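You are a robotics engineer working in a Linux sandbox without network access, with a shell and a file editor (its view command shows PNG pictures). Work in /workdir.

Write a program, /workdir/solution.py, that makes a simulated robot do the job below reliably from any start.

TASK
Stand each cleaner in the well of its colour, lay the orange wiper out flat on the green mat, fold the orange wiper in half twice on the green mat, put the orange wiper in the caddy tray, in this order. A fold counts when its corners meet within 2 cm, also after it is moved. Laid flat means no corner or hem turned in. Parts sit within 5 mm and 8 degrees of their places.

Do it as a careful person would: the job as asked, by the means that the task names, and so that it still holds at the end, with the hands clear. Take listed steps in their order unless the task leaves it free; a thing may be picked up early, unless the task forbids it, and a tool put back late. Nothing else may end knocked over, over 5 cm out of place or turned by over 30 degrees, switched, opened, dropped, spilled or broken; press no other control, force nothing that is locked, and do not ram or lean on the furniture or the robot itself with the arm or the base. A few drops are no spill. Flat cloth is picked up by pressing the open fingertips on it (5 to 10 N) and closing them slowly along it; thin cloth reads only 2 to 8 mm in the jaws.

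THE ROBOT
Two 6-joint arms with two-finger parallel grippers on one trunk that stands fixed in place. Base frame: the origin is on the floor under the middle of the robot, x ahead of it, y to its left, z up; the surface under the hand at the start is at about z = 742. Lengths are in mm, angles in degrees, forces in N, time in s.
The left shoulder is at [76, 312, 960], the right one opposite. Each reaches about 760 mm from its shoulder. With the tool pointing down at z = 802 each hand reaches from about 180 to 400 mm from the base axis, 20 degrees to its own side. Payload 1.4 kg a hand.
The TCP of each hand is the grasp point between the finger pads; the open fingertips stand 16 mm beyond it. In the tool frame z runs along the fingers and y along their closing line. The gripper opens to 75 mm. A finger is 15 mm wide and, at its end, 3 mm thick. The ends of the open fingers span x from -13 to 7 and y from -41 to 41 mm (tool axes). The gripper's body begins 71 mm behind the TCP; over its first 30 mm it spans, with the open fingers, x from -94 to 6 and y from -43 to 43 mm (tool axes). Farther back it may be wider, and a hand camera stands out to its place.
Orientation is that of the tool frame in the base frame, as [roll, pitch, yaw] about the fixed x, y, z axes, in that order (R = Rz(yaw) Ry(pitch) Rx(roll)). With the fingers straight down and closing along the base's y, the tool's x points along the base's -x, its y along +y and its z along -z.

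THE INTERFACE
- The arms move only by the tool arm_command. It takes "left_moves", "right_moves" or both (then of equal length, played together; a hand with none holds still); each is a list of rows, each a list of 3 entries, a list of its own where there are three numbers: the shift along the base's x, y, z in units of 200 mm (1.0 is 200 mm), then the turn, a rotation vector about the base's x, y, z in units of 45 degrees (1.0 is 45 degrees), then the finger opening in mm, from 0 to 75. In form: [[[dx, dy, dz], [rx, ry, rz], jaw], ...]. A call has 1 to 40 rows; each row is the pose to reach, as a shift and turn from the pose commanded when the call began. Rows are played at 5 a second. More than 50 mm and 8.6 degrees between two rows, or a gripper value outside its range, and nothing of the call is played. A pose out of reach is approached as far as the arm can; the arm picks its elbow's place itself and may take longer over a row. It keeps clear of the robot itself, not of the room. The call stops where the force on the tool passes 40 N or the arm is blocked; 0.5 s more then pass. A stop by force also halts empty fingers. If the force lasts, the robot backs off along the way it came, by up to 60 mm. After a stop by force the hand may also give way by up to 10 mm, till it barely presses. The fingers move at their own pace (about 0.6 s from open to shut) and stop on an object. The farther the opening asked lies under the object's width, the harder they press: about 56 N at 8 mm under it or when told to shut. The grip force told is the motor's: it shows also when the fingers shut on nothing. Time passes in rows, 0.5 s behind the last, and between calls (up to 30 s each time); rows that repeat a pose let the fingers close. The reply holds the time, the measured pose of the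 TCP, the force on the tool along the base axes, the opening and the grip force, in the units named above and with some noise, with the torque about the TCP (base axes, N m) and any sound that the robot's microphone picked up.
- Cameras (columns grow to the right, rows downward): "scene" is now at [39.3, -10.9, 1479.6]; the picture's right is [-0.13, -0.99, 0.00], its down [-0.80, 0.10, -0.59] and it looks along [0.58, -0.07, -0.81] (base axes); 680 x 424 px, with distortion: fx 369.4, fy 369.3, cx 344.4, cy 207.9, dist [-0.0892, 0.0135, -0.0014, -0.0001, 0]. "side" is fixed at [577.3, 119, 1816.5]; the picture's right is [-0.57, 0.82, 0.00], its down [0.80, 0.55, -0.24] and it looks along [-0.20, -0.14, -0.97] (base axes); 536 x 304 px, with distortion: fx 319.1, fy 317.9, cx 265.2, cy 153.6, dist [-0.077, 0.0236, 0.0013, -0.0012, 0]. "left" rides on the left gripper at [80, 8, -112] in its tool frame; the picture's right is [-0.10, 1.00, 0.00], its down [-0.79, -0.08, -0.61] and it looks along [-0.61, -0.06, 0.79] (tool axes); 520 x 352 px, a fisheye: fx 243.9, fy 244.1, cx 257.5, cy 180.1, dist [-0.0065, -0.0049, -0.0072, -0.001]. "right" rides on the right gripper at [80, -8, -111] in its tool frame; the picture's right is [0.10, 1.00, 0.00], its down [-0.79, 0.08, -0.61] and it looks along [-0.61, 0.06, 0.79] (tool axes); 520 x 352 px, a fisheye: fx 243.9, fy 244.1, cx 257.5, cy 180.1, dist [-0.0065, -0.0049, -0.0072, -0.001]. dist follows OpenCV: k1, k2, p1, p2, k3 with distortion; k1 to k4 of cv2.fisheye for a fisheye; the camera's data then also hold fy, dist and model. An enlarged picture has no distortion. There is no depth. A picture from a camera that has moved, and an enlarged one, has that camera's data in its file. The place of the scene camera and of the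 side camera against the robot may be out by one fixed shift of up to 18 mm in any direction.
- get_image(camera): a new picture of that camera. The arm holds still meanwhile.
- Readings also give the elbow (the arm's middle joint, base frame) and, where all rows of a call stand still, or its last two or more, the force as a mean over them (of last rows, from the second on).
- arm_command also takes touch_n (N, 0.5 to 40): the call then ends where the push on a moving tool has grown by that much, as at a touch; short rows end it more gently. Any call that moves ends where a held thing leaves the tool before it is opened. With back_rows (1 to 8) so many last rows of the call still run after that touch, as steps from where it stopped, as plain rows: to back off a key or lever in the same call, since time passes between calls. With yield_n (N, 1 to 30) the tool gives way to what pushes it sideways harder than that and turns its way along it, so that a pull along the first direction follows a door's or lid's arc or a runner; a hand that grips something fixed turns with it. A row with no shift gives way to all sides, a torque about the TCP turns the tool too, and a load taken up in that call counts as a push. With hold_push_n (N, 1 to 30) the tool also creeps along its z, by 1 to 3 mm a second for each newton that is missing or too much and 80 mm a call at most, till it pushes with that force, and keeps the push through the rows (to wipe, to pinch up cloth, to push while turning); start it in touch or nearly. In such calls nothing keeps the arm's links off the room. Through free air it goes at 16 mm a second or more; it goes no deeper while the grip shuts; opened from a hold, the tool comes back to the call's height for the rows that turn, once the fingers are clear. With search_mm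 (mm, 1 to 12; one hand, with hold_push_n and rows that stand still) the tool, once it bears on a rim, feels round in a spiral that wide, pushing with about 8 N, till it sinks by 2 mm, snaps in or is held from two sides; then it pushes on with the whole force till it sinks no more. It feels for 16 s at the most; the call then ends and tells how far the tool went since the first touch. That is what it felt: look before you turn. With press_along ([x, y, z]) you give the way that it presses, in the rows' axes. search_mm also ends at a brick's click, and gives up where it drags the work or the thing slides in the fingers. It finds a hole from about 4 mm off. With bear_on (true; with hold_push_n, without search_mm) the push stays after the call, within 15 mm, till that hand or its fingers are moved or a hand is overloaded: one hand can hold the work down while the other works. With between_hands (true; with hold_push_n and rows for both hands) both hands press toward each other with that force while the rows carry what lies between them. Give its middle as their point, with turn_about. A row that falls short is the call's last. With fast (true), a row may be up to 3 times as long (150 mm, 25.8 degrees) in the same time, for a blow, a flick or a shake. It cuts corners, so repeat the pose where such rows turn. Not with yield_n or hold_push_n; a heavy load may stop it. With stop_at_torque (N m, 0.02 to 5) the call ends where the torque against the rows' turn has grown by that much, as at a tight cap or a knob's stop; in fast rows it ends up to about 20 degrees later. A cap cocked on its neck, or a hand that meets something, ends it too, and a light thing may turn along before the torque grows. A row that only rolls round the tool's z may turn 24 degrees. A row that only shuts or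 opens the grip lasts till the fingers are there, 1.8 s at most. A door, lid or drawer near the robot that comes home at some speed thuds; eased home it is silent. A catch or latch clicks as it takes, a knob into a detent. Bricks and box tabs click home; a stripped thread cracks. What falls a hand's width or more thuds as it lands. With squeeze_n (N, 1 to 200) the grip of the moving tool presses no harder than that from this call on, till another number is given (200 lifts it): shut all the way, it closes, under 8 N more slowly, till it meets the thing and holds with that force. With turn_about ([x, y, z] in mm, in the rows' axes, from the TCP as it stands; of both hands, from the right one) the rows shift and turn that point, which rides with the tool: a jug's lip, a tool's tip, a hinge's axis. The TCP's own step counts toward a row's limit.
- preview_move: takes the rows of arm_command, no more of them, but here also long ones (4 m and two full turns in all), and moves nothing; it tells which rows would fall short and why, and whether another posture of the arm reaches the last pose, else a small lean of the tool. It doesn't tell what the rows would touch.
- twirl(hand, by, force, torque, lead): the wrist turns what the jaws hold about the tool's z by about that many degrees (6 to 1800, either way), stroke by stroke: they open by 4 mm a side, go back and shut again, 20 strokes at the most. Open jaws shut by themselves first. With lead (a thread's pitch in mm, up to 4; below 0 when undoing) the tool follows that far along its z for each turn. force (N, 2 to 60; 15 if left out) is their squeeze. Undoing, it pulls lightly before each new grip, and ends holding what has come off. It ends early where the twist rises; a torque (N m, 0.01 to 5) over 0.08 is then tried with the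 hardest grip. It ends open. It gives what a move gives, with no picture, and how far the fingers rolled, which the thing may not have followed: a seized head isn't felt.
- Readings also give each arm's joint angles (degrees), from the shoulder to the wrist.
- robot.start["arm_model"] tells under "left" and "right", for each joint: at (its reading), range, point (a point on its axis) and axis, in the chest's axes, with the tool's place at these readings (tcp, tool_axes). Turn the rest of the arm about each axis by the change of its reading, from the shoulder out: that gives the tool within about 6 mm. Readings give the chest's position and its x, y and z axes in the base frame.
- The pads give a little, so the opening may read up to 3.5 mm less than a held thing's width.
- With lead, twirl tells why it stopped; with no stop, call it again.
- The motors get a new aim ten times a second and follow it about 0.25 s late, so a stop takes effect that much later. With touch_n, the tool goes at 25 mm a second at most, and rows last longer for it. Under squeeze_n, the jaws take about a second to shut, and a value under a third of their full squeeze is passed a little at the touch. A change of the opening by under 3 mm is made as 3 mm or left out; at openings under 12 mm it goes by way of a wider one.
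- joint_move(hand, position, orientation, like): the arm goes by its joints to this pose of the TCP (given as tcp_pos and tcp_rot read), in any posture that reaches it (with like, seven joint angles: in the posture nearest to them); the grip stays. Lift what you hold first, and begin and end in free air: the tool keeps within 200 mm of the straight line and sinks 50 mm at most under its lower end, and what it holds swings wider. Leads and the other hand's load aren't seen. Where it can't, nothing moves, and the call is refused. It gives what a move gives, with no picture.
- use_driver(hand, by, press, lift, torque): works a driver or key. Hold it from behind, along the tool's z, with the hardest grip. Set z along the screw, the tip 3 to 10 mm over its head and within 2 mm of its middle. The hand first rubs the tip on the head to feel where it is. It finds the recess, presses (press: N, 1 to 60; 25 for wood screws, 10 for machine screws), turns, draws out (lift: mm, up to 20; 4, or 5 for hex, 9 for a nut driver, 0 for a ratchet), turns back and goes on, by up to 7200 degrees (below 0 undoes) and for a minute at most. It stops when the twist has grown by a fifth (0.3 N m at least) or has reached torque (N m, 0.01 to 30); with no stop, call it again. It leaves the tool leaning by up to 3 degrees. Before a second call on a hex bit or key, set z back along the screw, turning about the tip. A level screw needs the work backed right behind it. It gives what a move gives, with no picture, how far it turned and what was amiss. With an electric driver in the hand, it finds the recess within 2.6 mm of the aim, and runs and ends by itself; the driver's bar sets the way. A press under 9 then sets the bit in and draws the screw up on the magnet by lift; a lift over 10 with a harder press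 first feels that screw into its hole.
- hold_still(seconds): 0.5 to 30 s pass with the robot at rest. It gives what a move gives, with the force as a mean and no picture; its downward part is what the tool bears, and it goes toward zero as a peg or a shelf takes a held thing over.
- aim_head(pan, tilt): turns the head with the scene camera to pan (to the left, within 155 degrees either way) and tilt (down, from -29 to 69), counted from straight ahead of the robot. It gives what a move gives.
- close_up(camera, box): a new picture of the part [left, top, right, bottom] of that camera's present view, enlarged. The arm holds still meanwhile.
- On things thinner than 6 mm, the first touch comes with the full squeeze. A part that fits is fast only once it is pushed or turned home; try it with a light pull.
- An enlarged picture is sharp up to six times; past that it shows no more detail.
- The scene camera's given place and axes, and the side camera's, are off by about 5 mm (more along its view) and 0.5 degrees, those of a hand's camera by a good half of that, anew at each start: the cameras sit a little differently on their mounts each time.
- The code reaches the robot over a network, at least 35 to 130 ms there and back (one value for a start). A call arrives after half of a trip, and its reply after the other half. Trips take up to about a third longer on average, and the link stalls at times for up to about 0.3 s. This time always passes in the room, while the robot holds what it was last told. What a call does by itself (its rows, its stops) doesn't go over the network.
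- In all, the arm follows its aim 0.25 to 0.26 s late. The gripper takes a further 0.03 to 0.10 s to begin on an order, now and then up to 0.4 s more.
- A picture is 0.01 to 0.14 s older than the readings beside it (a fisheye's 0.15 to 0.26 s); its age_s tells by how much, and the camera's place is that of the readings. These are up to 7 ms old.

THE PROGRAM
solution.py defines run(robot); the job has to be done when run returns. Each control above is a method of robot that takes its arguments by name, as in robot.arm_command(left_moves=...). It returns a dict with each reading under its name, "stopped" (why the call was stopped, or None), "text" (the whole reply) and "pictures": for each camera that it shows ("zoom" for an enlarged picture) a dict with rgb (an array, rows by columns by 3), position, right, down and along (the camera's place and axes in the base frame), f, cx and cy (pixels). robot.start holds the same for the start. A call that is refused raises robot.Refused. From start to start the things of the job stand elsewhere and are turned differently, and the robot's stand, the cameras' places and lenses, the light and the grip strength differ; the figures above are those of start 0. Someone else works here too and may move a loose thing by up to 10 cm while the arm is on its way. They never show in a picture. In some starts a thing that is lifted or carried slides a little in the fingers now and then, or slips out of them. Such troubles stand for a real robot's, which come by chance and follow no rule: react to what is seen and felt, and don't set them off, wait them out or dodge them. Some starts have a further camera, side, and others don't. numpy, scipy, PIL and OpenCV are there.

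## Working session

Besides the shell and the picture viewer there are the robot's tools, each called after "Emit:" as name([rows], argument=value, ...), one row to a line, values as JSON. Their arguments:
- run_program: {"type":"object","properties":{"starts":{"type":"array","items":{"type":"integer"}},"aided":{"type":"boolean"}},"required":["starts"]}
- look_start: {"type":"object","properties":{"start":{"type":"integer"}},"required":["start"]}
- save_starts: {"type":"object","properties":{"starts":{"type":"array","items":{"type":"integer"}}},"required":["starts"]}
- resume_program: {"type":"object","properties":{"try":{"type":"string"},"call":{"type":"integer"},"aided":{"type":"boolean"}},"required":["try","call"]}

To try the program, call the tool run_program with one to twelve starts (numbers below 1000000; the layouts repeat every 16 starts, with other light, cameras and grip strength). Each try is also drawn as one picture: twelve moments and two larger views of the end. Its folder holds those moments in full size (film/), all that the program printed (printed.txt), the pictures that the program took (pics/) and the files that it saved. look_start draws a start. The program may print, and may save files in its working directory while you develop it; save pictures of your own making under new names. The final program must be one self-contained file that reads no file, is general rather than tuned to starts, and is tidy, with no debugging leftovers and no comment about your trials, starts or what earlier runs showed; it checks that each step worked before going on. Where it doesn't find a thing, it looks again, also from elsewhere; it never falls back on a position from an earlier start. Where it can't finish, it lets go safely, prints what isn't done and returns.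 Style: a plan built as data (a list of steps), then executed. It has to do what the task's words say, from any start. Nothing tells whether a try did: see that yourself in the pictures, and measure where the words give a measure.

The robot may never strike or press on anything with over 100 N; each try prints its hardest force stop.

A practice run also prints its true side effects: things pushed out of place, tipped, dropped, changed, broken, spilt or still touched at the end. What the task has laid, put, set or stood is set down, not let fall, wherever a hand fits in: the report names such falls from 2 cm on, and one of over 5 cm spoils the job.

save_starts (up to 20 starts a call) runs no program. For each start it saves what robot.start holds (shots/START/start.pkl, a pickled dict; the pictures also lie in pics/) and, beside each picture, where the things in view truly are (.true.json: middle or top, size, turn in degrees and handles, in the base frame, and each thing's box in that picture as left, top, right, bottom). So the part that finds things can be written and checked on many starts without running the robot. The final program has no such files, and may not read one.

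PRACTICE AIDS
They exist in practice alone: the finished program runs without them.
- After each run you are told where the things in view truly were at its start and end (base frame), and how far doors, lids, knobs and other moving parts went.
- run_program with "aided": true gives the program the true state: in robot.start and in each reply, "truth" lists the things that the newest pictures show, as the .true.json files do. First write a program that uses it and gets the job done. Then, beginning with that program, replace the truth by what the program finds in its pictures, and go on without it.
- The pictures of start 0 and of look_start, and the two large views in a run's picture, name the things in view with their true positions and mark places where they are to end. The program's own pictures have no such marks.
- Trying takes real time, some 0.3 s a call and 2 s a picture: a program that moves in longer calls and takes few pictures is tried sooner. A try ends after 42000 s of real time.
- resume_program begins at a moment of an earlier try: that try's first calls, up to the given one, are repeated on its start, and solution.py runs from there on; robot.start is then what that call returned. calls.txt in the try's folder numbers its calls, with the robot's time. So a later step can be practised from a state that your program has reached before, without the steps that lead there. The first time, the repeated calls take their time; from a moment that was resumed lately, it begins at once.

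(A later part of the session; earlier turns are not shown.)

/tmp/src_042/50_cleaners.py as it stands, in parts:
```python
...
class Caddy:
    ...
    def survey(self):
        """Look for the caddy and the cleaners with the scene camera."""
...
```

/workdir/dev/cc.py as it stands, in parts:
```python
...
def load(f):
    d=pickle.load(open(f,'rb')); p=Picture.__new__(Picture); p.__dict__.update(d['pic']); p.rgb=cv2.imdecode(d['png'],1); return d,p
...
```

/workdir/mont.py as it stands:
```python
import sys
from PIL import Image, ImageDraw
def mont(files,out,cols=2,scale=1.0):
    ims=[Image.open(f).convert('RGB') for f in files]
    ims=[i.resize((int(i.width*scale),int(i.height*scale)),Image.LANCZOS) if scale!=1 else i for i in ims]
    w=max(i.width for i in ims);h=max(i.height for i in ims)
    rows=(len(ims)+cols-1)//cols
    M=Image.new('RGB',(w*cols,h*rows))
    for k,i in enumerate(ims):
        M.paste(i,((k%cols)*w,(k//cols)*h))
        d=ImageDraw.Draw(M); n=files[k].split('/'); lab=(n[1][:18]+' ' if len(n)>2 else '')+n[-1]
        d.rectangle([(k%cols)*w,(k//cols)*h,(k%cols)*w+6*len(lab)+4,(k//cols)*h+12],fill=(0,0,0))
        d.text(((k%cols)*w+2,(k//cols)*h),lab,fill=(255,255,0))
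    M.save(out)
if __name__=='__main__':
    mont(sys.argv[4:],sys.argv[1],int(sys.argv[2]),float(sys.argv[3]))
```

```bash
cd /workdir; cat src/80_fold.py; cat dev/devtools.py dev/setup.py dev/expQ.py; cat /tmp/dry/k.py
```

```text
class Folder(Spreader):
    """Folding the flat wiper and putting it in the tray.

    For each fold the hands lift the wiper along the line of the fold, so that its halves hang side by side, and
    draw it down onto the mat."""

    FIRST, SECOND = 72.0, 30.0  # the headings from the open ends to the crease, after each fold

    def lay_double(self, crease, way, run, drop, tilts, aside=0.0):
        """Lift the ridge that the hands hold, and lay it at crease with its flaps trailing behind it along way."""
        rig = self.rig
        level = {hand: Pose(rig.tip(hand), rig.pose(hand).rot) for hand in HANDS}
        middle = (level["left"].pos + level["right"].pos) / 2
        swivel = wrap(heading(way) + 90 - heading(level["left"].pos - middle))

        def leg(place, height, share=1.0, tilt=0.0):
            spin = turn(share * swivel * UP)
            return {hand: Pose(at_height(place + (spin @ (pos - middle))[:2], MAT_Z + height),
                               turn(vec(tilt * leftward(way), 0)) @ spin @ rot) for hand, (pos, rot) in level.items()}

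        self.lead([leg(middle[:2], height, 0) for height in (70, 160)], 22)
        self.lead([leg(middle[:2] + share * (crease - run * way - middle[:2]), 160, share, share * tilts[0])
                   for share in (0.25, 0.5, 0.75, 1)] + [leg(crease - run * way, drop + 8, 1, tilts[0])], 24)
        PEEK(self, 'hang', 'right')  #dev
        if not self.holds():
            raise Trouble("the wiper has slipped out of the fingers")
        self.lead([leg(crease - back * run * way, height, 1, np.interp(back, (0.2, 0.75), tilts[::-1]))
                   for back, height in ((0.85, drop - 12), (0.6, drop - 45), (0.25, 27), (0, 17))], 22)
        PEEK(self, 'laid', 'right')  #dev
        if aside:
            crease = crease + aside * leftward(way)
            self.lead([leg(crease, 17, 1, tilts[1])], 16)
            PEEK(self, 'aside', 'right')  #dev
        self.last_held = [rig.tip("left")[:2], crease]
        rig.stand(dict.fromkeys(HANDS, [15, 30]))
        self.lead([leg(crease + 25 * way, 60, 1, tilts[1])], 25)
        self.bench.park(*HANDS)

    def fold_once(self):
        corners = self.outline().quad(0)
        right, left = corners[:2].mean(axis=0), corners[2:].mean(axis=0)
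        along = unit(left - right)
        FLAPS(self, right, along)  #dev
        if not self.pinch(self.stances({hand: Hold(spot, heading(-along), 3, opening=52, period=360)
                                        for hand, spot in (("right", right + 10 * along), ("left", left - 10 * along))})):
            raise Trouble("the fingers have missed the wiper")
        y, way = self.bench.mat[1], toward(self.FIRST)
        self.lay_double(vec(384, np.clip(-135, y - 70, y + 58)) + 73 * way, way, 205, 131, (20, 35))

    def bare_strip(self, hem, along):
        """Where the outer hem lies, as the right hand sees it, and how far behind it the upper layer begins."""
        picture = self.rig.look_at("right", at_height(hem + 10 * along + 40 * toward(np.arange(4) * 90), MAT_Z))
        depths = np.arange(-20, 50, 0.25)
        grid = hem + depths[:, None] * along + np.arange(-8, 9)[:, None, None] * leftward(along)
        rgb = sample(picture.rgb, picture.pixels(at_height(grid, MAT_Z + 1))).mean(axis=0)
        edge = np.argmax(largest(ndimage.binary_closing(coloured(rgb, "orange"), np.ones(16))))
        red = rgb[edge:, 0]
        shade = 1 - red / ndimage.grey_closing(red, 32)
        strip = 0.25 * np.argmax(shade) if shade.max() > 0.1 else 0.0
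        LOG('strip', depths[edge], strip, shade.max() * 100); SHOT(picture, 'strip', extra=dict(spot=hem, along=along, edges=[depths[edge], depths[edge] + strip]))  #dev
        return hem + depths[edge] * along, strip

    def fold_again(self):
        """Fingers that rub on the upper layer leave the lower one behind, so a strip of that is bared for them."""
        rig, shape = self.rig, self.outline()
        corners = shape.quad(self.FIRST)
        hem, crease = shape.nearest(np.array([corners[[0, 3]].mean(axis=0), corners[1:3].mean(axis=0)]))
        along = unit(crease - hem)
        FLAPS(self, hem, along)  #dev
        self.hover(self.stances({"right": Hold(hem + 30 * along, heading(along), 10, opening=70, period=360)}))
        self.press(["right"], 4, 6)
        for _ in range(5):
            hem, strip = self.bare_strip(hem, along)
            if strip > 6.5:
                break
            self.rub("right", (10.5 - strip) * along)
        else:
            raise Trouble("the lower hem does not come to light")
        self.raise_hands(["right"], 15)
        stances = self.stances({hand: Hold(spot + 8 * way, heading(way), 3, opening=52, lean=30, period=360)
                                for hand, spot, way in (("right", hem, along), ("left", crease, -along))})
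        self.hover(stances)
        rig.nudge("right", shifted(stances["right"].pose, vec(np.clip(self.bare_strip(hem, along)[0] - hem, -4, 4), 11)))
        held = self.nip(stances)
        PEEK(self, 'pinched', 'right')  #dev
        if not held or rig.width("right") < 2.6:
            raise Trouble("the fingers have not got hold of both layers")
        y = self.bench.mat[1]
        self.lay_double(vec(430, np.clip(-105, y - 100, y + 68)), toward(self.SECOND), 205, 112, (0, 25), 60)

    def slide_flap(self, spot, way, distance):
        """Push the upper flap toward the crease, or draw it away from it."""
        rig = self.rig
        self.hover(self.stances({"right": Hold(spot, heading(way), 10, opening=70, period=360)}))
        self.press(["right"], 4, 6)
        start = rig.tip("right")
        for _ in range(3):
            missing = distance - (rig.tip("right") - start)[:2] @ way
            if missing * np.sign(distance) > 2:
                self.rub("right", (missing + 2 * np.sign(distance)) * way)
        LOG('slid', distance, rig.tip("right") - start)  #dev
        self.raise_hands(["right"])

    def stow(self):
        """Take the folded wiper by its crease and draw it over the rim into the tray."""
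        rig, shape = self.rig, self.outline()
        corners = shape.quad(self.SECOND)
        crease, way = shape.nearest(corners[1:3].mean(axis=0)), leftward(unit(corners[1] - corners[2]))
        hold = Hold(crease - 32 * way, heading(way) - 90, 5, opening=48, sweep=-1, lean=10, period=360, roll=3)
        if not self.pinch(self.stances({"left": hold}), 17):
            raise Trouble("the fingers have missed the crease")
        PEEK(self, 'taken', 'left')  #dev
        (tray, yaw), rot = self.bench.tray, rig.pose("left").rot
        swivel, across = wrap(yaw + 90 - heading(way)), toward(yaw + 90)
        start = tray + min((shape.middle - tray) @ across + 110, -150) * across
        legs = [(between(Pose(hold.spot, rot), Pose(start, turn(swivel * UP) @ rot), share), 28) for share in (0.5, 1)]
        legs += [(Pose(tray + left * across, legs[1][0].rot), height) for left, height in ((-125, 45), (-35, 48), (25, 30), (54, 16))]
        for (place, rot), height in legs:
            self.lead([{"left": Pose(at_height(place, MAT_Z + height), rot)}], 16)
            PEEK(self, 'tow', 'left')  #dev
        rig.stand({"left": [14, 26]})
        self.raise_hands(["left"], 50)
        self.bench.park("left")


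# ================================================================ DEV ONLY
import pickle as _pickle, time as _time, os as _os
from PIL import Image as _Image
np.set_printoptions(precision=1, suppress=True, linewidth=200)
_DEV = dict(n=0, rig=None, t0=_time.time(), pics=0)
def LOG(*a):
    rig = _DEV['rig']
    with open('dev.log', 'a') as f:
        print(f"[{_DEV['n']} t{rig.state['t']:.0f}]" if rig else '', *[round(float(x), 1) if isinstance(x, (float, np.floating)) else x for x in a], file=f)
def TRUTH(name):
    return _DEV.setdefault('truth', {}).get(name)
def CLOTH(tag=''):
    t = TRUTH('orange wiper')
    if t: LOG(tag, 'CLOTH', np.array(t['own_corners']).astype(int).tolist(), 'top', t['top_z'], 'open', str(t['lies_open']))
    return t
def HAND(h, tag=''):
    rig = _DEV['rig']; s = rig.state
    LOG(tag, h, 'tip', rig.tip(h), 'az', heading(-leftward(rig.pose(h).rot[:2, 1])), 'lean', np.degrees(np.arcsin(-rig.pose(h).rot[2, 0])), 'F', s[h + '_ft_force'], 'w', s[h + '_width'], s[h + '_gripper_force'])
def SHOT(pic, tag, marks=(), lines=(), extra=None):
    _os.makedirs('my', exist_ok=True); _DEV['pics'] += 1
    name = f"my/{_DEV['pics']:03d}_{tag}"
    im = np.ascontiguousarray(pic.rgb.copy())
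    for l in lines:
        cv2.polylines(im, [np.int32(pic.pixels(l).round())], False, (0, 255, 255), 1)
    for m in marks:
        cv2.drawMarker(im, tuple(int(v) for v in pic.pixels(np.asarray(m, float)).round()), (0, 0, 255), cv2.MARKER_CROSS, 9, 1)
    _Image.fromarray(im).save(name + '.jpg', quality=88)
    rig = _DEV['rig']
    _pickle.dump(dict(pic={k: v for k, v in pic.__dict__.items() if k != 'rgb'}, png=cv2.imencode('.png', pic.rgb)[1], truth=dict(_DEV.get('truth', {})), n=_DEV['n'],
                      poses={h: tuple(rig.pose(h)) for h in HANDS}, widths={h: rig.width(h) for h in HANDS}, extra=_plain(extra)), open(name + '.pkl', 'wb'))
def TAG(t): _DEV['tag'] = t
def TC(bench): return np.array(TRUTH('orange wiper')['own_corners']) + vec(bench.mat - TRUTH('green mat')['top'][:2], 0)
def DIST(tag, bench):
    t = TRUTH('orange wiper')
    if not t: return
    c = TC(bench); LOG(tag, 'C', c.round().astype(int).tolist(), 'd', [int(length(c[i] - c[j])) for i, j in ((0, 1), (1, 2), (2, 3), (3, 0), (0, 2), (1, 3))], 'top', t['top_z'], 'open', str(t['lies_open']))
def SEEN(w, picture, shape):
    tag = _DEV.pop('tag', 'look')
    SHOT(picture, tag, marks=TC(w.bench) if TRUTH('orange wiper') else [], extra=dict(border=shape.points, mat=w.bench.mat, yaw=w.bench.mat_yaw))
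    DIST(f'== {tag} {shape.share:.3f}', w.bench)
def PEEK(w, tag, hand): SHOT(w.rig.look(hand), tag); DIST(tag, w.bench); HAND(hand)
def ARCH(w, tag, a, u):
    SHOT(w.rig.look('right'), tag, extra=dict(a=a, u=u)); HAND('right', tag)
    if TRUTH('orange wiper'): LOG('   rel', ((TC(w.bench) - w.rig.tip('right')) @ np.array([vec(u, 0), vec(leftward(u), 0), UP]).T).round().astype(int).tolist(), 'top', _DEV['top'])
def FLAPS(w, a, u):
    if TRUTH('orange wiper'): _DEV['top'] = (TC(w.bench)[:, :2] - a) @ leftward(u) > 0; LOG('flaps', (TC(w.bench)[:, :2] - a) @ leftward(u))
def EDGE(): return 3 + 3 * (START % 2)
def LIMIT(w):
    if w.rig.state['t'] > _DEV.get('limit', 1e9): raise RuntimeError('time limit')
def _plain(x):
    if isinstance(x, dict): return {k: _plain(v) for k, v in x.items()}
    if isinstance(x, (list, tuple)): return [_plain(v) for v in x]
    if isinstance(x, Picture): return _plain(x.__dict__)
    return x
def KEEP(name, data): _pickle.dump(_plain(data), open(name + '.pkl', 'wb'))
START = int(_os.getcwd().split('start')[-1].split('_')[0]) if 'start' in _os.getcwd() else 0
_call = Rig.call
def _devcall(self, control, **k):
    _DEV['rig'] = self
    for t in self.state.get('truth', []): _DEV.setdefault('truth', {})[t['name']] = t
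    r = _call(self, control, **k); _DEV['n'] += 1
    for t in r.get('truth', []): _DEV.setdefault('truth', {})[t['name']] = t
    if r.get('stopped'): LOG('  stop:', r['stopped'][:150])
    known = ('t:', 'left_', 'right_', 'left joints allow', 'right joints allow', 'chest', 'head pan', 'taken', 'stopped')
    odd = [l for l in r['text'].split('\n') if l and not l.startswith(known) and 'it has an f' not in l]
    if odd: LOG('  text:', ' | '.join(odd)[:300])
    return r
Rig.call = _devcall
def MARK(spots):
    import glob
    f = sorted(glob.glob('my/*.pkl'))[-1]; d = _pickle.load(open(f, 'rb')); d['extra']['spots'] = [np.array(s) for s in spots]; _pickle.dump(d, open(f, 'wb'))
def ERR(bench, cleaner, rod):
    t = TRUTH(cleaner.name); m = TRUTH('green mat')
    if not (t and m and rod): return ''
    return f"err {rod.top + rod.axis * cleaner.height / 2 - t['centre'] - vec(bench.mat - m['top'][:2], 0)} tilt {t['tilt']}"
def ALONG(): return 34 + 14 * (START % 2)
def JAWS(w, tag):
    DIST(tag, w.bench); LOG('   tips', [w.rig.tip(h) for h in HANDS], [w.rig.width(h) for h in HANDS])
    if START % 4 < 2: SHOT(w.rig.look_at('right', w.rig.tip('right') + 50 * np.vstack([np.eye(3), -np.eye(3)])), 'j' + tag)

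def furnish(bench):
    for name, (ahead, left, half, top) in bench.NEIGHBOURS.items(): bench.things[name] = Block(bench.on_mat(ahead, left), 0, half, TABLE_Z, top)
    for c in CLEANERS: bench.things['seat ' + c.name] = Post(bench.on_mat(64, 327 + c.seat), c.radius, 744 + c.height)
    bench.things.pop('caddy', None); bench.tray = bench.on_mat(-66, 325), 0
    for name, (ahead, left, half, top) in Caddy.PARTS.items(): bench.things[name] = Block(bench.on_mat(64 + ahead, 327 + left), 0, half, TABLE_Z, top)

def setup(robot):
    rig = Rig(robot); bench = Bench(rig); w = Wiper(bench)
    if 'green mat' not in _DEV.get('truth', {}):
        for t in robot.start.get('truth', []): _DEV.setdefault('truth', {})[t['name']] = t
    bench.park(*HANDS); bench.find_mat(); LOG('mat', bench.mat, bench.mat_yaw, rig.scene_error.pos, TRUTH('green mat')['top'])
    d = bench.mat - TRUTH('green mat')['top'][:2]
    furnish(bench)
    for n in ('contact cleaner can', 'alcohol bottle', 'swab tube', 'grease pen'):
        t = TRUTH(n)
        if t: bench.things[n] = Post(vec(t['centre'][:2]) + d, t['size'][0] / 2, t['foot_top_z'][1])
    for h in HANDS: bench.true_arm(h)
    save(rig, bench)
    return rig, bench, w

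def save(rig, bench):
    _pickle.dump(dict(errors={h: rig.arms[h].errors for h in HANDS}, scene=tuple(rig.scene_error), mat=bench.mat, yaw=bench.mat_yaw, things={k: (type(v).__name__, tuple(v)) for k, v in bench.things.items()}, truth=_DEV['truth']), open('state.pkl', 'wb'))

def restore(robot, folder):
    for cam in ('scene', 'left', 'right'):
        r = robot.get_image(camera=cam); robot.start.setdefault('pictures', {})[cam] = r['pictures'][cam]
        robot.start.update({k: v for k, v in r.items() if k != 'pictures'})
    rig = Rig(robot); bench = Bench(rig); w = Wiper(bench); s = _pickle.load(open(folder + '/state.pkl', 'rb'))
    for h in HANDS: rig.arms[h].errors = s['errors'][h]
    rig.scene_error = Pose(*s['scene']); bench.mat, bench.mat_yaw = s['mat'], s['yaw']; _DEV['truth'] = s['truth']; _DEV['rig'] = rig
    bench.things = {k: globals()[n](*v) for k, (n, v) in s['things'].items()}; furnish(bench)
    return rig, bench, w

def run(robot):
    try: run2(robot)
    except Trouble as e:
        LOG('TROUBLE', e)
        for h in HANDS: HAND(h, 'end')
    except Exception:
        import traceback; LOG('CRASH', traceback.format_exc()); print('CRASH')

def stagger(bench, way):
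    c = TC(bench)[:, :2] @ way; return c[~_DEV['top']].mean() - c[_DEV['top']].mean()

def inspect(w, ahead, tag):
    rig, bench = w.rig, w.bench; TAG(tag); shape = w.outline(); q = shape.quad(ahead); way = leftward(unit(q[1] - q[2]))
    LOG('sides', length(q - np.roll(q, -1, 0)), 'stagger', stagger(bench, way)); more = dict(q=q, top=_DEV['top'], off=bench.mat - TRUTH('green mat')['top'][:2])
    SHOT(rig.look_at('scene', at_height(q + .25 * (q - shape.middle), 745)), tag + '_scene', extra=more)
    for k in ((0, 3) if ahead == w.FIRST else (0,)):
        SHOT(rig.look_at('scene', at_height(q[k] + 45 * toward(np.arange(4) * 90), 745)), tag + f'_zoom{k}', extra=more)
    if ahead == w.SECOND:
        spot, az = q[0], heading(way) + 45
        bench.travel({'right': bench.aloft('right', at_height(spot + 35 * toward(az), MAT_Z + 40), tool(az, 45))}, {'right': 75}); rig.wait(.5)
        SHOT(rig.look_at('right', at_height(spot + 50 * toward(np.arange(4) * 90), 750)), tag + '_hand', extra=more); HAND('right'); bench.park('right')
    return shape, q, way

def true_flat(w):
    w.is_flat(); c = TC(w.bench)[:, :2]
    return TRUTH('orange wiper')['lies_open'] >= .97 and length(c - np.roll(c, 1, 0)).min() > 272 and length(c - np.roll(c, 2, 0)).min() > 390

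def attempt(w, f):
    try: f(); return True
    except Trouble as e:
        LOG('TROUBLE', e); TAG('trouble')
        for h in HANDS: HAND(h, 'trouble')
        SHOT(w.rig.look('scene'), 'trouble'); w.let_go(); return False

def cloth(bench, until):
    w = Folder(bench); rig = w.rig
    while rig.state['t'] < until:
        good = 0
        while rig.state['t'] < until:
            attempt(w, w.spread)
            if true_flat(w): LOG('FLAT'); break
            good += TRUTH('orange wiper')['lies_open'] >= .95
            if good >= 3: LOG('NEARLY FLAT'); break
        else: return
        if not attempt(w, w.fold_once): continue
        if not .42 < inspect(w, w.FIRST, 'half')[0].share < .58: continue
        if not attempt(w, w.fold_again): continue
        if not attempt(w, lambda: inspect(w, w.SECOND, 'quarter')): continue
        if rig.state['t'] > until - 220:
            attempt(w, w.stow); SHOT(rig.look_at('scene', at_height(bench.on_mat(-66, 325) + 130 * toward(np.arange(4) * 90), 750)), 'tray', extra=dict(mat=bench.mat)); DIST('tray', bench); return

def run2(robot):
    rig = Rig(robot); bench = Bench(rig); caddy = Caddy(bench)
    bench.park(*HANDS); bench.find_mat(); LOG('mat', bench.mat, bench.mat_yaw, rig.scene_error.pos, TRUTH('green mat')['top'])
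    caddy.survey()
    for h in HANDS: bench.true_arm(h)
    save(rig, bench)
    for _ in range(4):
        try: caddy.fill()
        except Trouble as e:
            LOG('TROUBLE', e); SHOT(rig.look('scene'), 'trouble')
            for h in HANDS: HAND(h, 'trouble'); SHOT(rig.look(h), 'trouble')
            bench.park(*HANDS)
        if caddy.is_full() or caddy.seated == set(caddy.rods): break
    LOG('SEATED', [c.colour for c in caddy.seated], 'row', caddy.row.middle - vec(bench.mat, 0), caddy.row.yaw)
    save(rig, bench); cloth(bench, rig.state['t'] + 700)
import sys,time; sys.path[:0]=['/workdir','/workdir/dev']
import solution as S, numpy as np, os
from fake import Fake
from solution import *
if os.path.exists('dev.log'): os.remove('dev.log')
for n in 'MARK SHOT DIST HAND PEEK ARCH FLAPS'.split(): setattr(S,n,lambda *a,**k:0)
S.stagger=lambda *a:20; S._DEV['top']=0; S._DEV['truth']={'green mat':{'top':[0,0,0]}}
for st,mat in ((8,(360,-95)),(2,(410,-245)),(1,(360,-245)),(11,(360,-45)),(14,(410,-95))):
    r=Fake(st); rig=Rig(r); bench=Bench(rig); bench.mat=vec(mat); S._DEV['rig']=rig; furnish(bench)
    P={h:rig.pose(h) for h in HANDS}; J={h:75 for h in HANDS}; worst=[99,99,99,99,0]; where=['']*5
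    def check(h,p,R,j):
        P[h]=rig.arms[h].true(Pose(p,R)); J[h]=j; room=rig.arms[h].room(P[h]); c=rig.arms[h].clearance(P[h],gripper_points(j),bench.obstacles())
        g=KDTree(placed(P[OTHER[h]],gripper_points(J[OTHER[h]]))).query(placed(P[h],gripper_points(j)))[0].min()
        l=rig.arms[h].clearance(P[h],gripper_points(j),rig.arms[OTHER[h]].limbs(P[OTHER[h]]))
        for k,v in enumerate([room,c,g,l,-np.degrees(np.arccos(-P[h].rot[2,2]))]):
            if v<worst[k]: worst[k]=v; where[k]=f'{h[0]}{tip_of(P[h]).astype(int)}' if v<(3 if k<4 else -50) else ''
    r.check=check
    def arm_command(_f=r.arm_command,**k):
        if 'left_moves' in k and 'right_moves' in k:
            r.check=None; p0={h:rig.reading(h) for h in HANDS}; out=_f(**k); r.check=check
            for rows in zip(k['left_moves'],k['right_moves']):
                for h,(d,t,j) in zip(HANDS,rows): P[h]=rig.arms[h].true(Pose(p0[h].pos+200*vec(d),turn(45*vec(t))@p0[h].rot)); J[h]=j
                for h,(d,t,j) in zip(HANDS,rows): check(h,p0[h].pos+200*vec(d),turn(45*vec(t))@p0[h].rot,j)
            return out
        return _f(**k)
    r.arm_command=arm_command
    def poly(pts):
        pts=np.array(pts,float); return Outline(np.vstack([np.linspace(a,b,int(length(b-a)/2),endpoint=False) for a,b in zip(pts,np.roll(pts,-1,0))]))
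    def rect(c,yaw,a,b): return poly([c+i*a*toward(yaw)+j*b*toward(yaw+90) for i,j in ((-1,-1),(1,-1),(1,1),(-1,1))])
    sp=Spreader(bench); w=Folder(bench); y=mat[1]
    flat=rect(sp.target(),0,146,146); half=rect(vec(384,np.clip(-135,y-70,y+58)),72,73,146); quarter=rect(vec(400,52+np.clip(-105,y-100,y+68))-62*toward(30),30,73,73)
    bench.park(*HANDS); print(mat)
    for name,shape,f in (('drag',quarter,lambda:sp.drag(quarter)),('lay',flat,lambda:(setattr(sp,'last_held',[flat.middle+[-140,140],flat.middle+[-140,-140]]),sp.lay(sp.pair(flat,0)))),('fold1',flat,w.fold_once),('sq1',half,lambda:inspect(w,w.FIRST,'')),('fold2',half,w.fold_again),('sq2',quarter,lambda:inspect(w,w.SECOND,'')),('stow',quarter,w.stow)):
        if len(sys.argv)>1 and name not in sys.argv: continue
        S.Wiper.outline=lambda self:shape; worst[:]=[99,99,99,99,0]; t=time.time(); t0=r.s['t']
        try: f()
        except Trouble as e: print(e); bench.park(*HANDS)
        print('  ',name,round(r.s['t']-t0),'s room/clear/gap/limb/tilt',np.round(worst).astype(int),*where)
```

```bash
cd /workdir; ls runs | tr '\n' ' ' | cut -c1-3000; echo; grep -n -i -B12 -A14 "TROUBLE" runs/042_start11/dev.log | head -80 | cut -c1-220; ls runs/042_start11/my | grep -v pkl | head -50 | tr '\n' ' '
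```

```text
002_start0 003_start0 003_start16 004_start0 006_start0 006_start11 006_start2 006_start6 007_start0 007_start2 007_start27 007_start6 008_start0 008_start1 008_start11 008_start14 008_start2 008_start3 008_start4 008_start5 008_start6 008_start7 008_start8 008_start9 009_start0 009_start1 009_start11 009_start2 009_start4 009_start8 010_start0 010_start1 010_start11 010_start2 010_start4 010_start8 011_start0 011_start16 012_start0 012_start1 012_start11 012_start14 012_start2 012_start3 012_start4 012_start5 012_start6 012_start7 012_start8 012_start9 013_start0 013_start1 013_start11 013_start14 013_start2 013_start3 013_start4 013_start5 013_start6 013_start7 013_start8 013_start9 014_start0 014_start1 014_start11 014_start3 015_start0 015_start1 015_start10 015_start11 015_start14 015_start3 016_start0 016_start1 016_start10 016_start11 016_start12 016_start14 016_start15 016_start2 016_start3 016_start5 016_start8 016_start9 017_start1 017_start10 017_start13 017_start14 017_start15 017_start2 017_start3 017_start4 017_start5 017_start6 017_start7 017_start9 018_start8 019_start8 020_start8 021_start8 022_start8 023_start8 024_start8 025_start8 026_start8 027_start0 027_start8 028_start8 029_start8 030_start8 031_start8 032_start8 033_start8 034_start8 035_start8 036_start8 037_start8 038_start8 039_start8 040_start8 041_start8 042_start0 042_start1 042_start10 042_start11 042_start12 042_start14 042_start2 042_start3 042_start5 042_start6 042_start8 042_start9 043_start12 044_start12 045_start12 

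64-[97 t152]    END [ -1.    0.3 -32.8] attempts 2
65-[101 t158] survey red [613.6 263.2 865. ] err [0.3 0.  0.5] tilt 0
66-[101 t158] survey blue [506.9 224.6 840. ] err [-0.5 -0.6  0. ] tilt 0
67-[102 t158]   closer green 98.4
68-[102 t158] survey green [427.1 247.5 834. ] err [ 2.7  1.3 -1. ] tilt 0
69-[102 t158] survey yellow [427.1 207.4 854. ] err [ 1.7  1.3 -1. ] tilt 0
70-[102 t158] order blue l c11 lean16 az-10/-90 | red l c13 lean22 az0/-80 |
71-[106 t170]   before [-5.4  5.5 -0.3] 98.4
72-[108 t173]   at grip [505.3 229.4 793.2] left tip [505.5 230.  794.2] az -9.9 lean 16.3 F [0.4, 0.8, 1.0] w 54.8 0.0
73-[109 t175]   gripped left tip [506.1 229.7 794.1] az -9.9 lean 16.4 F [0.4, 0.4, 3.0] w 35.4 48.4
74-[111 t180]   stop: stopped in row 7 (left hand): the held thing left the tool; the commanded pose is now the measured one
75-[111 t180]   text: heard: thud
76:[111 t180] TROUBLE a move ended early: stopped in row 7 (left hand): the held thing left the tool; the commanded pose is now the measured one
77:[112 t180] trouble left tip [506.4 275.7 906.9] az -27.8 lean 11.9 F [0.9, -0.2, 0.6] w 0.0 38.7
78:[113 t180] trouble right tip [ 299.4 -492.1  947.3] az 0.4 lean -0.5 F [-1.3, 0.1, -0.6] w 75.1 0.1
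79-[117 t183] survey red [613.6 263.2 865. ] err [0.3 0.  0.5] tilt 0
80-[118 t183]   closer blue 53.2
81-[118 t183] survey blue None 
82-[118 t183] survey green [427.1 247.5 834. ] err [ 2.7  1.3 -1. ] tilt 0
83-[118 t183] survey yellow [427.1 207.4 854. ] err [ 1.7  1.3 -1. ] tilt 0
84-[119 t183] survey red [613.6 263.2 865. ] err [0.3 0.  0.5] tilt 0
85-[120 t183]   closer blue 53.2
86-[120 t183] survey blue None 
87-[120 t183] survey green [427.1 247.5 834. ] err [ 2.7  1.3 -1. ] tilt 0
88-[120 t183] survey yellow [427.1 207.4 854. ] err [ 1.7  1.3 -1. ] tilt 0
89-[120 t183] order red l c9 lean22 az0/10 |
90-[124 t191]   before [-2.7  5.1 -3.5] 99.2
91-[126 t194]   at grip [616.2 268.3 806.5] left tip [615.1 269.2 806.9] az 0.2 lean 21.9 F [-5.4, -0.2, 0.3] w 61.8 0.0
92-[127 t198]   gripped left tip [614.  269.  803.3] az 0.2 lean 21.5 F [4.7, 0.3, 1.6] w 42.9 48.3
--
136-[190 t329] shut left tip [500.3  68.3 738.9] az -15.1 lean 5.3 F [1.4, -3.9, 9.7] w 1.9 35.0
137-[190 t329] shut right tip [ 498.7 -103.   748.5] az 45.2 lean 25.9 F [-1.2, 1.4, 7.1] w 2.7 50.0
138-[193 t336] stretch 18.6 gap 198.0
139-[194 t341] stretch 13.8 gap 207.0
140-[201 t361] == lay 0.820 C [[438, -148, 743], [500, 64, 759], [223, 83, 743], [196, -157, 752]] d [221, 278, 241, 242, 315, 375] top 775.0 open 0.81
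141-[201 t361] sides [289.4 234.  291.  262.4] cuts [8.6 4.7 5.1 4.2]
142-[202 t361] == look 0.820 C [[438, -148, 743], [500, 64, 759], [223, 83, 743], [196, -157, 752]] d [221, 278, 241, 242, 315, 375] top 775.0 open 0.81
143-[202 t361] PAIR 143.7 [  5.3 212.3]
144-[208 t373] down [508.4  51.4 744. ] left tip [507.4  52.4 740.3] az -96.8 lean 10.1 F [-1.8, 0.5, 5.2] w 45.9 0.1
145-[208 t373] down [ 503.2 -157.2  744. ] right tip [ 503.7 -157.3  745.3] az 92.6 lean 10.0 F [-1.0, -0.4, 5.9] w 45.6 0.1
146-[209 t376] shut left tip [489.5  53.7 740.7] az -96.5 lean 10.4 F [4.0, -1.6, 7.8] w 3.5 5.0
147-[209 t376] shut right tip [ 483.7 -156.9  745.6] az 92.7 lean 10.2 F [3.8, 0.1, 7.9] w 0.0 34.5
148:[210 t377] TROUBLE the fingers have missed the wiper
149:[210 t377] trouble left tip [483.6  56.6 763.4] az -96.6 lean 10.1 F [3.1, -2.2, -1.2] w 1.6 49.8
150:[210 t377] trouble right tip [ 479.6 -157.9  769.5] az 92.8 lean 10.0 F [1.1, -0.3, -0.5] w 0.0 34.6
151:[216 t387] == trouble 0.811 C [[438, -148, 743], [498, 65, 758], [223, 83, 743], [196, -157, 752]] d [221, 275, 241, 242, 315, 374] top 775.0 open 0.81
152-[216 t387] sides [287.3 235.  289.9 262. ] cuts [ 8.2 10.8  6.5  4.2]
153-[217 t387] == look 0.811 C [[438, -148, 743], [498, 65, 758], [223, 83, 743], [196, -157, 752]] d [221, 275, 241, 242, 315, 374] top 775.0 open 0.81
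154-[217 t387] PAIR 134.9 [ 13. 189.]
155-[221 t399] down [498.5  47.9 744. ] left tip [498.7  48.1 740.6] az -94.8 lean 14.9 F [1.9, -0.5, 8.9] w 45.6 0.1
156-[221 t399] down [ 485.5 -137.7  744. ] right tip [ 484.3 -138.4  749.1] az 93.8 lean 19.7 F [0.1, 0.1, 7.9] w 45.9 0.1
157-[222 t402] shut left tip [484.7  46.8 741.3] az -94.8 lean 15.6 F [4.7, -0.2, 8.5] w 5.7 5.8
158-[222 t402] shut right tip [ 469.4 -137.1  748.1] az 94.1 lean 20.7 F [3.3, -0.2, 8.1] w 0.0 36.9
159:[223 t403] TROUBLE the fingers have missed the wiper
160:[223 t403] trouble left tip [477.1  49.5 763.5] az -95.0 lean 14.7 F [-0.4, -0.1, -2.2] w 1.9 50.2
161:[223 t403] trouble right tip [ 461.2 -138.8  771. ] az 94.3 lean 20.2 F [-0.1, -0.6, -1.8] w 0.0 36.7
162:[229 t413] == trouble 0.809 C [[435, -147, 743], [497, 68, 758], [223, 83, 743], [199, -157, 752]] d [224, 274, 241, 236, 312, 373] top 773.0 open 0.81
163-[229 t413] sides [280.1 238.6 293.3 259.9] cuts [ 4.4 12.6  8.4  4.4]
164-[230 t413] == look 0.808 C [[435, -147, 743], [497, 68, 758], [223, 83, 743], [199, -157, 752]] d [224, 274, 241, 236, 312, 373] top 773.0 open 0.81
165-[233 t420] down [490.1  51.8 744. ] right tip [488.5  53.1 745.3] az -77.7 lean -5.5 F [0.8, -1.0, 6.2] w 55.9 0.2
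166-[234 t424] shut right tip [476.5  50.5 744.6] az -76.9 lean -5.6 F [-6.0, -5.5, 6.8] w 2.7 50.7
167-[241 t439] == drag 0.428 C [[414, -218, 744], [381, -347, 765], [379, -146, 746], [285, -72, 743]] d [134, 201, 119, 194, 80, 292] top 771.0 open 0.44
168-[241 t439] sides [109.  237.  207.9 290. ] cuts [39.3  2.2  6.2 14.2]
169-[242 t439] == look 0.428 C [[414, -218, 744], [381, -347, 765], [379, -146, 746], [285, -72, 743]] d [134, 201, 119, 194, 80, 292] top 771.0 open 0.44
170-[242 t439] PAIR 129.3 [-153.3   86.4]
171-[249 t453] down [292.3 -86.2 744. ] left tip [293.3 -86.5 740.5] az -137.4 lean -0.4 F [-2.6, 2.8, 6.3] w 55.6 0.0
172-[249 t453] down [ 445.6 -172.6  744. ] right tip [ 445.5 -171.3  748. ] az -72.5 lean -10.8 F [-0.9, -1.2, 6.2] w 55.6 0.1
173-[250 t462] shut left tip [302.4 -96.  739.7] az -138.0 lean -0.8 F [0.5, -3.1, 8.2] w 3.0 50.1
174-[250 t462] shut right tip [ 434.9 -171.2  748. ] az -72.3 lean -11.8 F [-4.4, -2.5, 8.4] w 6.5 7.4
175-[253 t470] stretch 0.4 gap 143.5
176-[260 t488] == lay 0.498 C [[447, 63, 745], [496, -98, 743], [270, 0, 743], [255, 96, 744]] d [168, 246, 97, 194, 187, 309] top 777.0 open 0.52
--
181-[268 t502] down [513.1 -61.6 744. ] right tip [511.3 -61.8 746.9] az 113.9 lean 20.2 F [1.1, 0.2, 7.1] w 56.4 0.1
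182-[269 t511] shut left tip [442.5  86.8 745.7] az -26.3 lean 31.4 F [-3.1, -0.2, 7.4] w 2.7 50.1
183-[269 t511] shut right tip [498.  -67.  746.6] az 112.9 lean 20.4 F [-7.7, -4.2, 7.4] w 2.4 44.6
184-[272 t518] stretch 11.0 gap 169.8
185-[279 t539] == lay 0.739 C [[226, 82, 743], [256, -124, 755], [528, -106, 743], [447, 118, 743]] d [208, 272, 238, 223, 355, 308] top 776.0 open 0.75
186-[279 t539] sides [276.  260.2 234.9 248. ] cuts [ 3.9  9.6 15.2  0.7]
187-[280 t539] == look 0.739 C [[226, 82, 743], [256, -124, 755], [528, -106, 743], [447, 118, 743]] d [208, 272, 238, 223, 355, 308] top 776.0 open 0.75
188-[280 t539] PAIR 127.7 [-32.9 188.6]
001_survey.jpg 002_survey.jpg 003_before.jpg 004_rings.jpg 005_foot.jpg 006_foot.jpg 007_foot.jpg 008_survey.jpg 009_before.jpg 010_rings.jpg 011_foot.jpg 012_foot.jpg 013_foot.jpg 014_foot.jpg 015_foot.jpg 016_foot.jpg 017_foot.jpg 018_survey.jpg 019_before.jpg 020_trouble.jpg 021_trouble.jpg 022_trouble.jpg 023_survey.jpg 024_survey.jpg 025_before.jpg 026_rings.jpg 027_foot.jpg 028_foot.jpg 029_foot.jpg 030_survey.jpg 031_survey.jpg 032_look.jpg 033_drag.jpg 034_look.jpg 035_lay.jpg 036_look.jpg 037_lay.jpg 038_look.jpg 039_trouble.jpg 040_trouble.jpg 041_look.jpg 042_trouble.jpg 043_trouble.jpg 044_look.jpg 045_drag.jpg 046_look.jpg 047_lay.jpg 048_look.jpg 049_lay.jpg 050_look.jpg 
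```

```bash
cd /workdir; grep -h "stop:" runs/04[2]_start*/dev.log runs/01[5-9]_start*/dev.log | sed 's/^[^ ]* [^ ]* *//' | sed 's/[0-9.-]\+/N/g' | sort | uniq -c | sort -rn | head -20; grep -H -i "left the\|leaves\|slip" runs/*/dev.log | cut -c1-200 | head -40; cat dev/common.py
```

```text
     24 stop: stopped in row N (left hand): the held thing left the tool; the commanded pose is now the measured one
     15 stop: stopped in row N (right hand): the held thing left the tool; the commanded pose is now the measured one
     14 stop: stopped in row N (left hand): the force on the tool passed its limit at N N (the readings are from after the stop); the commanded pose is now the me
      6 stop: stopped in row N (left hand): it sank and bears again, or is held from two sides; the commanded pose is now the measured one
      1 stop: stopped in row N (left hand): the force on the tool passed its limit at N N (the readings are from after the stop); the commanded pose is now the mea
runs/008_start0/dev.log:[34 t46]   stop: stopped in row 7 (right hand): the held thing left the tool; the commanded pose is now the measured one
runs/008_start1/dev.log:[45 t67]   stop: stopped in row 2 (right hand): the held thing left the tool; the commanded pose is now the measured one
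runs/008_start1/dev.log:[45 t67] TROUBLE a move ended early: stopped in row 2 (right hand): the held thing left the tool; the commanded pose is now the measured one
runs/008_start2/dev.log:[43 t63]   stop: stopped in row 8 (right hand): the held thing left the tool; the commanded pose is now the measured one
runs/008_start2/dev.log:[62 t105]   stop: stopped in row 7 (right hand): the held thing left the tool; the commanded pose is now the measured one
runs/008_start2/dev.log:[72 t122]   stop: stopped in row 2 (right hand): the held thing left the tool; the commanded pose is now the measured one
runs/008_start2/dev.log:[72 t122] TROUBLE a move ended early: stopped in row 2 (right hand): the held thing left the tool; the commanded pose is now the measured one
runs/008_start3/dev.log:[69 t129]   stop: stopped in row 2 (left hand): the held thing left the tool; the commanded pose is now the measured one
runs/008_start3/dev.log:[69 t129] TROUBLE a move ended early: stopped in row 2 (left hand): the held thing left the tool; the commanded pose is now the measured one
runs/008_start6/dev.log:[63 t111]   stop: stopped in row 8 (left hand): the held thing left the tool; the commanded pose is now the measured one
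runs/008_start9/dev.log:[63 t92]   stop: stopped in row 2 (right hand): the held thing left the tool; the commanded pose is now the measured one
runs/008_start9/dev.log:[63 t92] TROUBLE a move ended early: stopped in row 2 (right hand): the held thing left the tool; the commanded pose is now the measured one
runs/010_start0/dev.log:[51 t73]   stop: stopped in row 2 (right hand): the held thing left the tool; the commanded pose is now the measured one
runs/010_start0/dev.log:[71 t100]   stop: stopped in row 2 (right hand): the held thing left the tool; the commanded pose is now the measured one
runs/010_start1/dev.log:[114 t164]   stop: stopped in row 15 (right hand): the held thing left the tool; the commanded pose is now the measured one
runs/010_start1/dev.log:[258 t398]   stop: stopped in row 5 (right hand): the held thing left the tool; the commanded pose is now the measured one
runs/010_start11/dev.log:[53 t79]   stop: stopped in row 1 (right hand): the held thing left the tool; the commanded pose is now the measured one
runs/010_start11/dev.log:[284 t504]   stop: stopped in row 7 (right hand): the held thing left the tool; the commanded pose is now the measured one
runs/010_start11/dev.log:[308 t557]   stop: stopped in row 13 (right hand): the held thing left the tool; the commanded pose is now the measured one
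runs/010_start2/dev.log:[35 t49]   stop: stopped in row 6 (right hand): the held thing left the tool; the commanded pose is now the measured one
runs/010_start2/dev.log:[78 t103]   stop: stopped in row 2 (right hand): the held thing left the tool; the commanded pose is now the measured one
runs/010_start2/dev.log:[250 t419]   stop: stopped in row 8 (right hand): the held thing left the tool; the commanded pose is now the measured one
runs/010_start4/dev.log:[35 t47]   stop: stopped in row 7 (right hand): the held thing left the tool; the commanded pose is now the measured one
runs/010_start4/dev.log:[94 t133]   stop: stopped in row 8 (right hand): the held thing left the tool; the commanded pose is now the measured one
runs/010_start4/dev.log:[168 t246]   stop: stopped in row 7 (right hand): the held thing left the tool; the commanded pose is now the measured one
runs/010_start4/dev.log:[242 t373]   stop: stopped in row 4 (right hand): the held thing left the tool; the commanded pose is now the measured one
runs/010_start8/dev.log:[72 t102]   stop: stopped in row 1 (right hand): the held thing left the tool; the commanded pose is now the measured one
runs/010_start8/dev.log:[92 t132]   stop: stopped in row 4 (right hand): the held thing left the tool; the commanded pose is now the measured one
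runs/012_start0/dev.log:[62 t126]   stop: stopped in row 9 (left hand): the held thing left the tool; the commanded pose is now the measured one
runs/012_start0/dev.log:[94 t196]   stop: stopped in row 8 (right hand): the held thing left the tool; the commanded pose is now the measured one
runs/012_start0/dev.log:[95 t199]   stop: stopped in row 7 (right hand): the held thing left the tool; the commanded pose is now the measured one
runs/012_start11/dev.log:[121 t252]   stop: stopped in row 7 (right hand): the held thing left the tool; the commanded pose is now the measured one
runs/012_start14/dev.log:[122 t286]   stop: stopped in row 6 (left hand): the held thing left the tool; the commanded pose is now the measured one
runs/012_start14/dev.log:[137 t321]   stop: stopped in row 7 (left hand): the held thing left the tool; the commanded pose is now the measured one
runs/012_start3/dev.log:[49 t89]   stop: stopped in row 9 (right hand): the held thing left the tool; the commanded pose is now the measured one
runs/012_start5/dev.log:[117 t293]   stop: stopped in row 9 (right hand): the held thing left the tool; the commanded pose is now the measured one
runs/012_start5/dev.log:[118 t296]   stop: stopped in row 7 (left hand): the held thing left the tool; the commanded pose is now the measured one
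runs/012_start6/dev.log:[128 t312]   stop: stopped in row 9 (right hand): the held thing left the tool; the commanded pose is now the measured one
runs/012_start7/dev.log:[46 t92]   stop: stopped in row 9 (right hand): the held thing left the tool; the commanded pose is now the measured one
runs/012_start7/dev.log:[115 t250]   stop: stopped in row 9 (left hand): the held thing left the tool; the commanded pose is now the measured one

def P3(bench, x, y, z): return at_height(bench.on_mat(x, y), MAT_Z + z)

def grab(w, choose, tag):
    for attempt in range(3):
        b = w.outline(tag); holds = choose(b, 6 * attempt)
        if w.pinch(holds): return b, holds
        LOG('MISS'); w.rig.move({h: shifted(w.rig.pose(h), -15 * UP) for h in holds}); w.let_go(*holds)
    raise Trouble('no grip ' + tag)

def stretch(w):
    rig = w.rig
    for _ in range(3):
        a = rig.tip('right'); way = unit(at_height(a - rig.tip('left'), 0))
        st = rig.stand({'right': [0] * 20}, hold_push_n=3, press_along=way.tolist())
        gap = length(rig.tip('right') - rig.tip('left')); LOG('stretch', length(rig.tip('right') - a), 'gap', gap); HAND('left'); HAND('right')
        if length(rig.tip('right') - a) < 40 or gap > 400: break
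    return gap

def pair(w, lst, az=None, step=36):
    w.carry({h: [P3(w.bench, x, y + SIDE[h] * gap / 2, z) for x, y, gap, z in lst] for h in HANDS}, az, step)

def hoist(w, x, y, z):
    rig, bench = w.rig, w.bench
    gap = length(rig.tip('left') - rig.tip('right')); now = (rig.tip('left') + rig.tip('right'))[:2] / 2
    az = {h: min((-90, 90), key=lambda a: abs(a - heading(-leftward(rig.pose(h).rot[:2, 1])))) for h in HANDS}
    az = {'left': -80, 'right': 80 if az['right'] > 0 else -80}
    w.carry({h: [at_height(rig.tip(h), MAT_Z + 130)] for h in HANDS})
    pair(w, [(x, y, gap - 10, z)], az)
    gap = stretch(w) - 6
    return gap
```

```bash
cd /workdir; ls runs/016_start5/my | grep jpg | tail -4; ls runs/016_start10/my | grep jpg | tail -3;  python mont.py v/m.png 2 0.8 runs/042_start11/my/018_survey.jpg runs/042_start11/my/023_survey.jpg $(ls runs/016_start5/my/*survey.jpg | tail -1) $(ls runs/017_start5/my/*survey.jpg | tail -1); python - <<'E'
import pickle,glob
d=pickle.load(open('/workdir/runs/042_start11/my/023_survey.pkl','rb')); print(d['truth']['alcohol bottle'])
for r in ('016_start5','016_start10','017_start5','017_start10'):
    d=pickle.load(open(sorted(glob.glob(f'/workdir/runs/{r}/my/*survey.pkl'))[-1],'rb'))
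    print(r,[(n,t['centre'],t['tilt']) for n,t in d['truth'].items() if n in('alcohol bottle','contact cleaner can','swab tube','grease pen')])
E
```

```text
039_survey.jpg
040_before.jpg
041_trouble.jpg
042_trouble.jpg
007_survey.jpg
008_trouble.jpg
009_trouble.jpg
{'name': 'alcohol bottle', 'centre': [604.0, 216.0, 759.0], 'size': [38.0, 38.0, 100.0], 'yaw': 76.0, 'tilt': 90, 'foot_top_z': [736.0, 782.0]}
016_start5 [('contact cleaner can', [693.0, 16.0, 762.0], 90), ('alcohol bottle', [476.0, 195.0, 795.0], 0), ('swab tube', [476.0, 148.0, 790.0], 0), ('grease pen', [476.0, 108.0, 800.0], 0)]
016_start10 [('contact cleaner can', [686.0, -32.0, 802.0], 0), ('alcohol bottle', [718.0, 144.0, 790.0], 0), ('swab tube', [542.0, 122.0, 785.0], 0), ('grease pen', [527.0, 226.0, 795.0], 0)]
017_start5 [('contact cleaner can', [485.0, 297.0, 807.0], 0), ('alcohol bottle', [562.0, 329.0, 759.0], 90), ('swab tube', [530.0, 219.0, 793.0], 90), ('grease pen', [517.0, 161.0, 800.0], 0)]
017_start10 [('contact cleaner can', [686.0, -32.0, 802.0], 0), ('alcohol bottle', [717.0, 133.0, 790.0], 0), ('swab tube', [542.0, 122.0, 785.0], 0), ('grease pen', [511.0, 234.0, 795.0], 0)]
```

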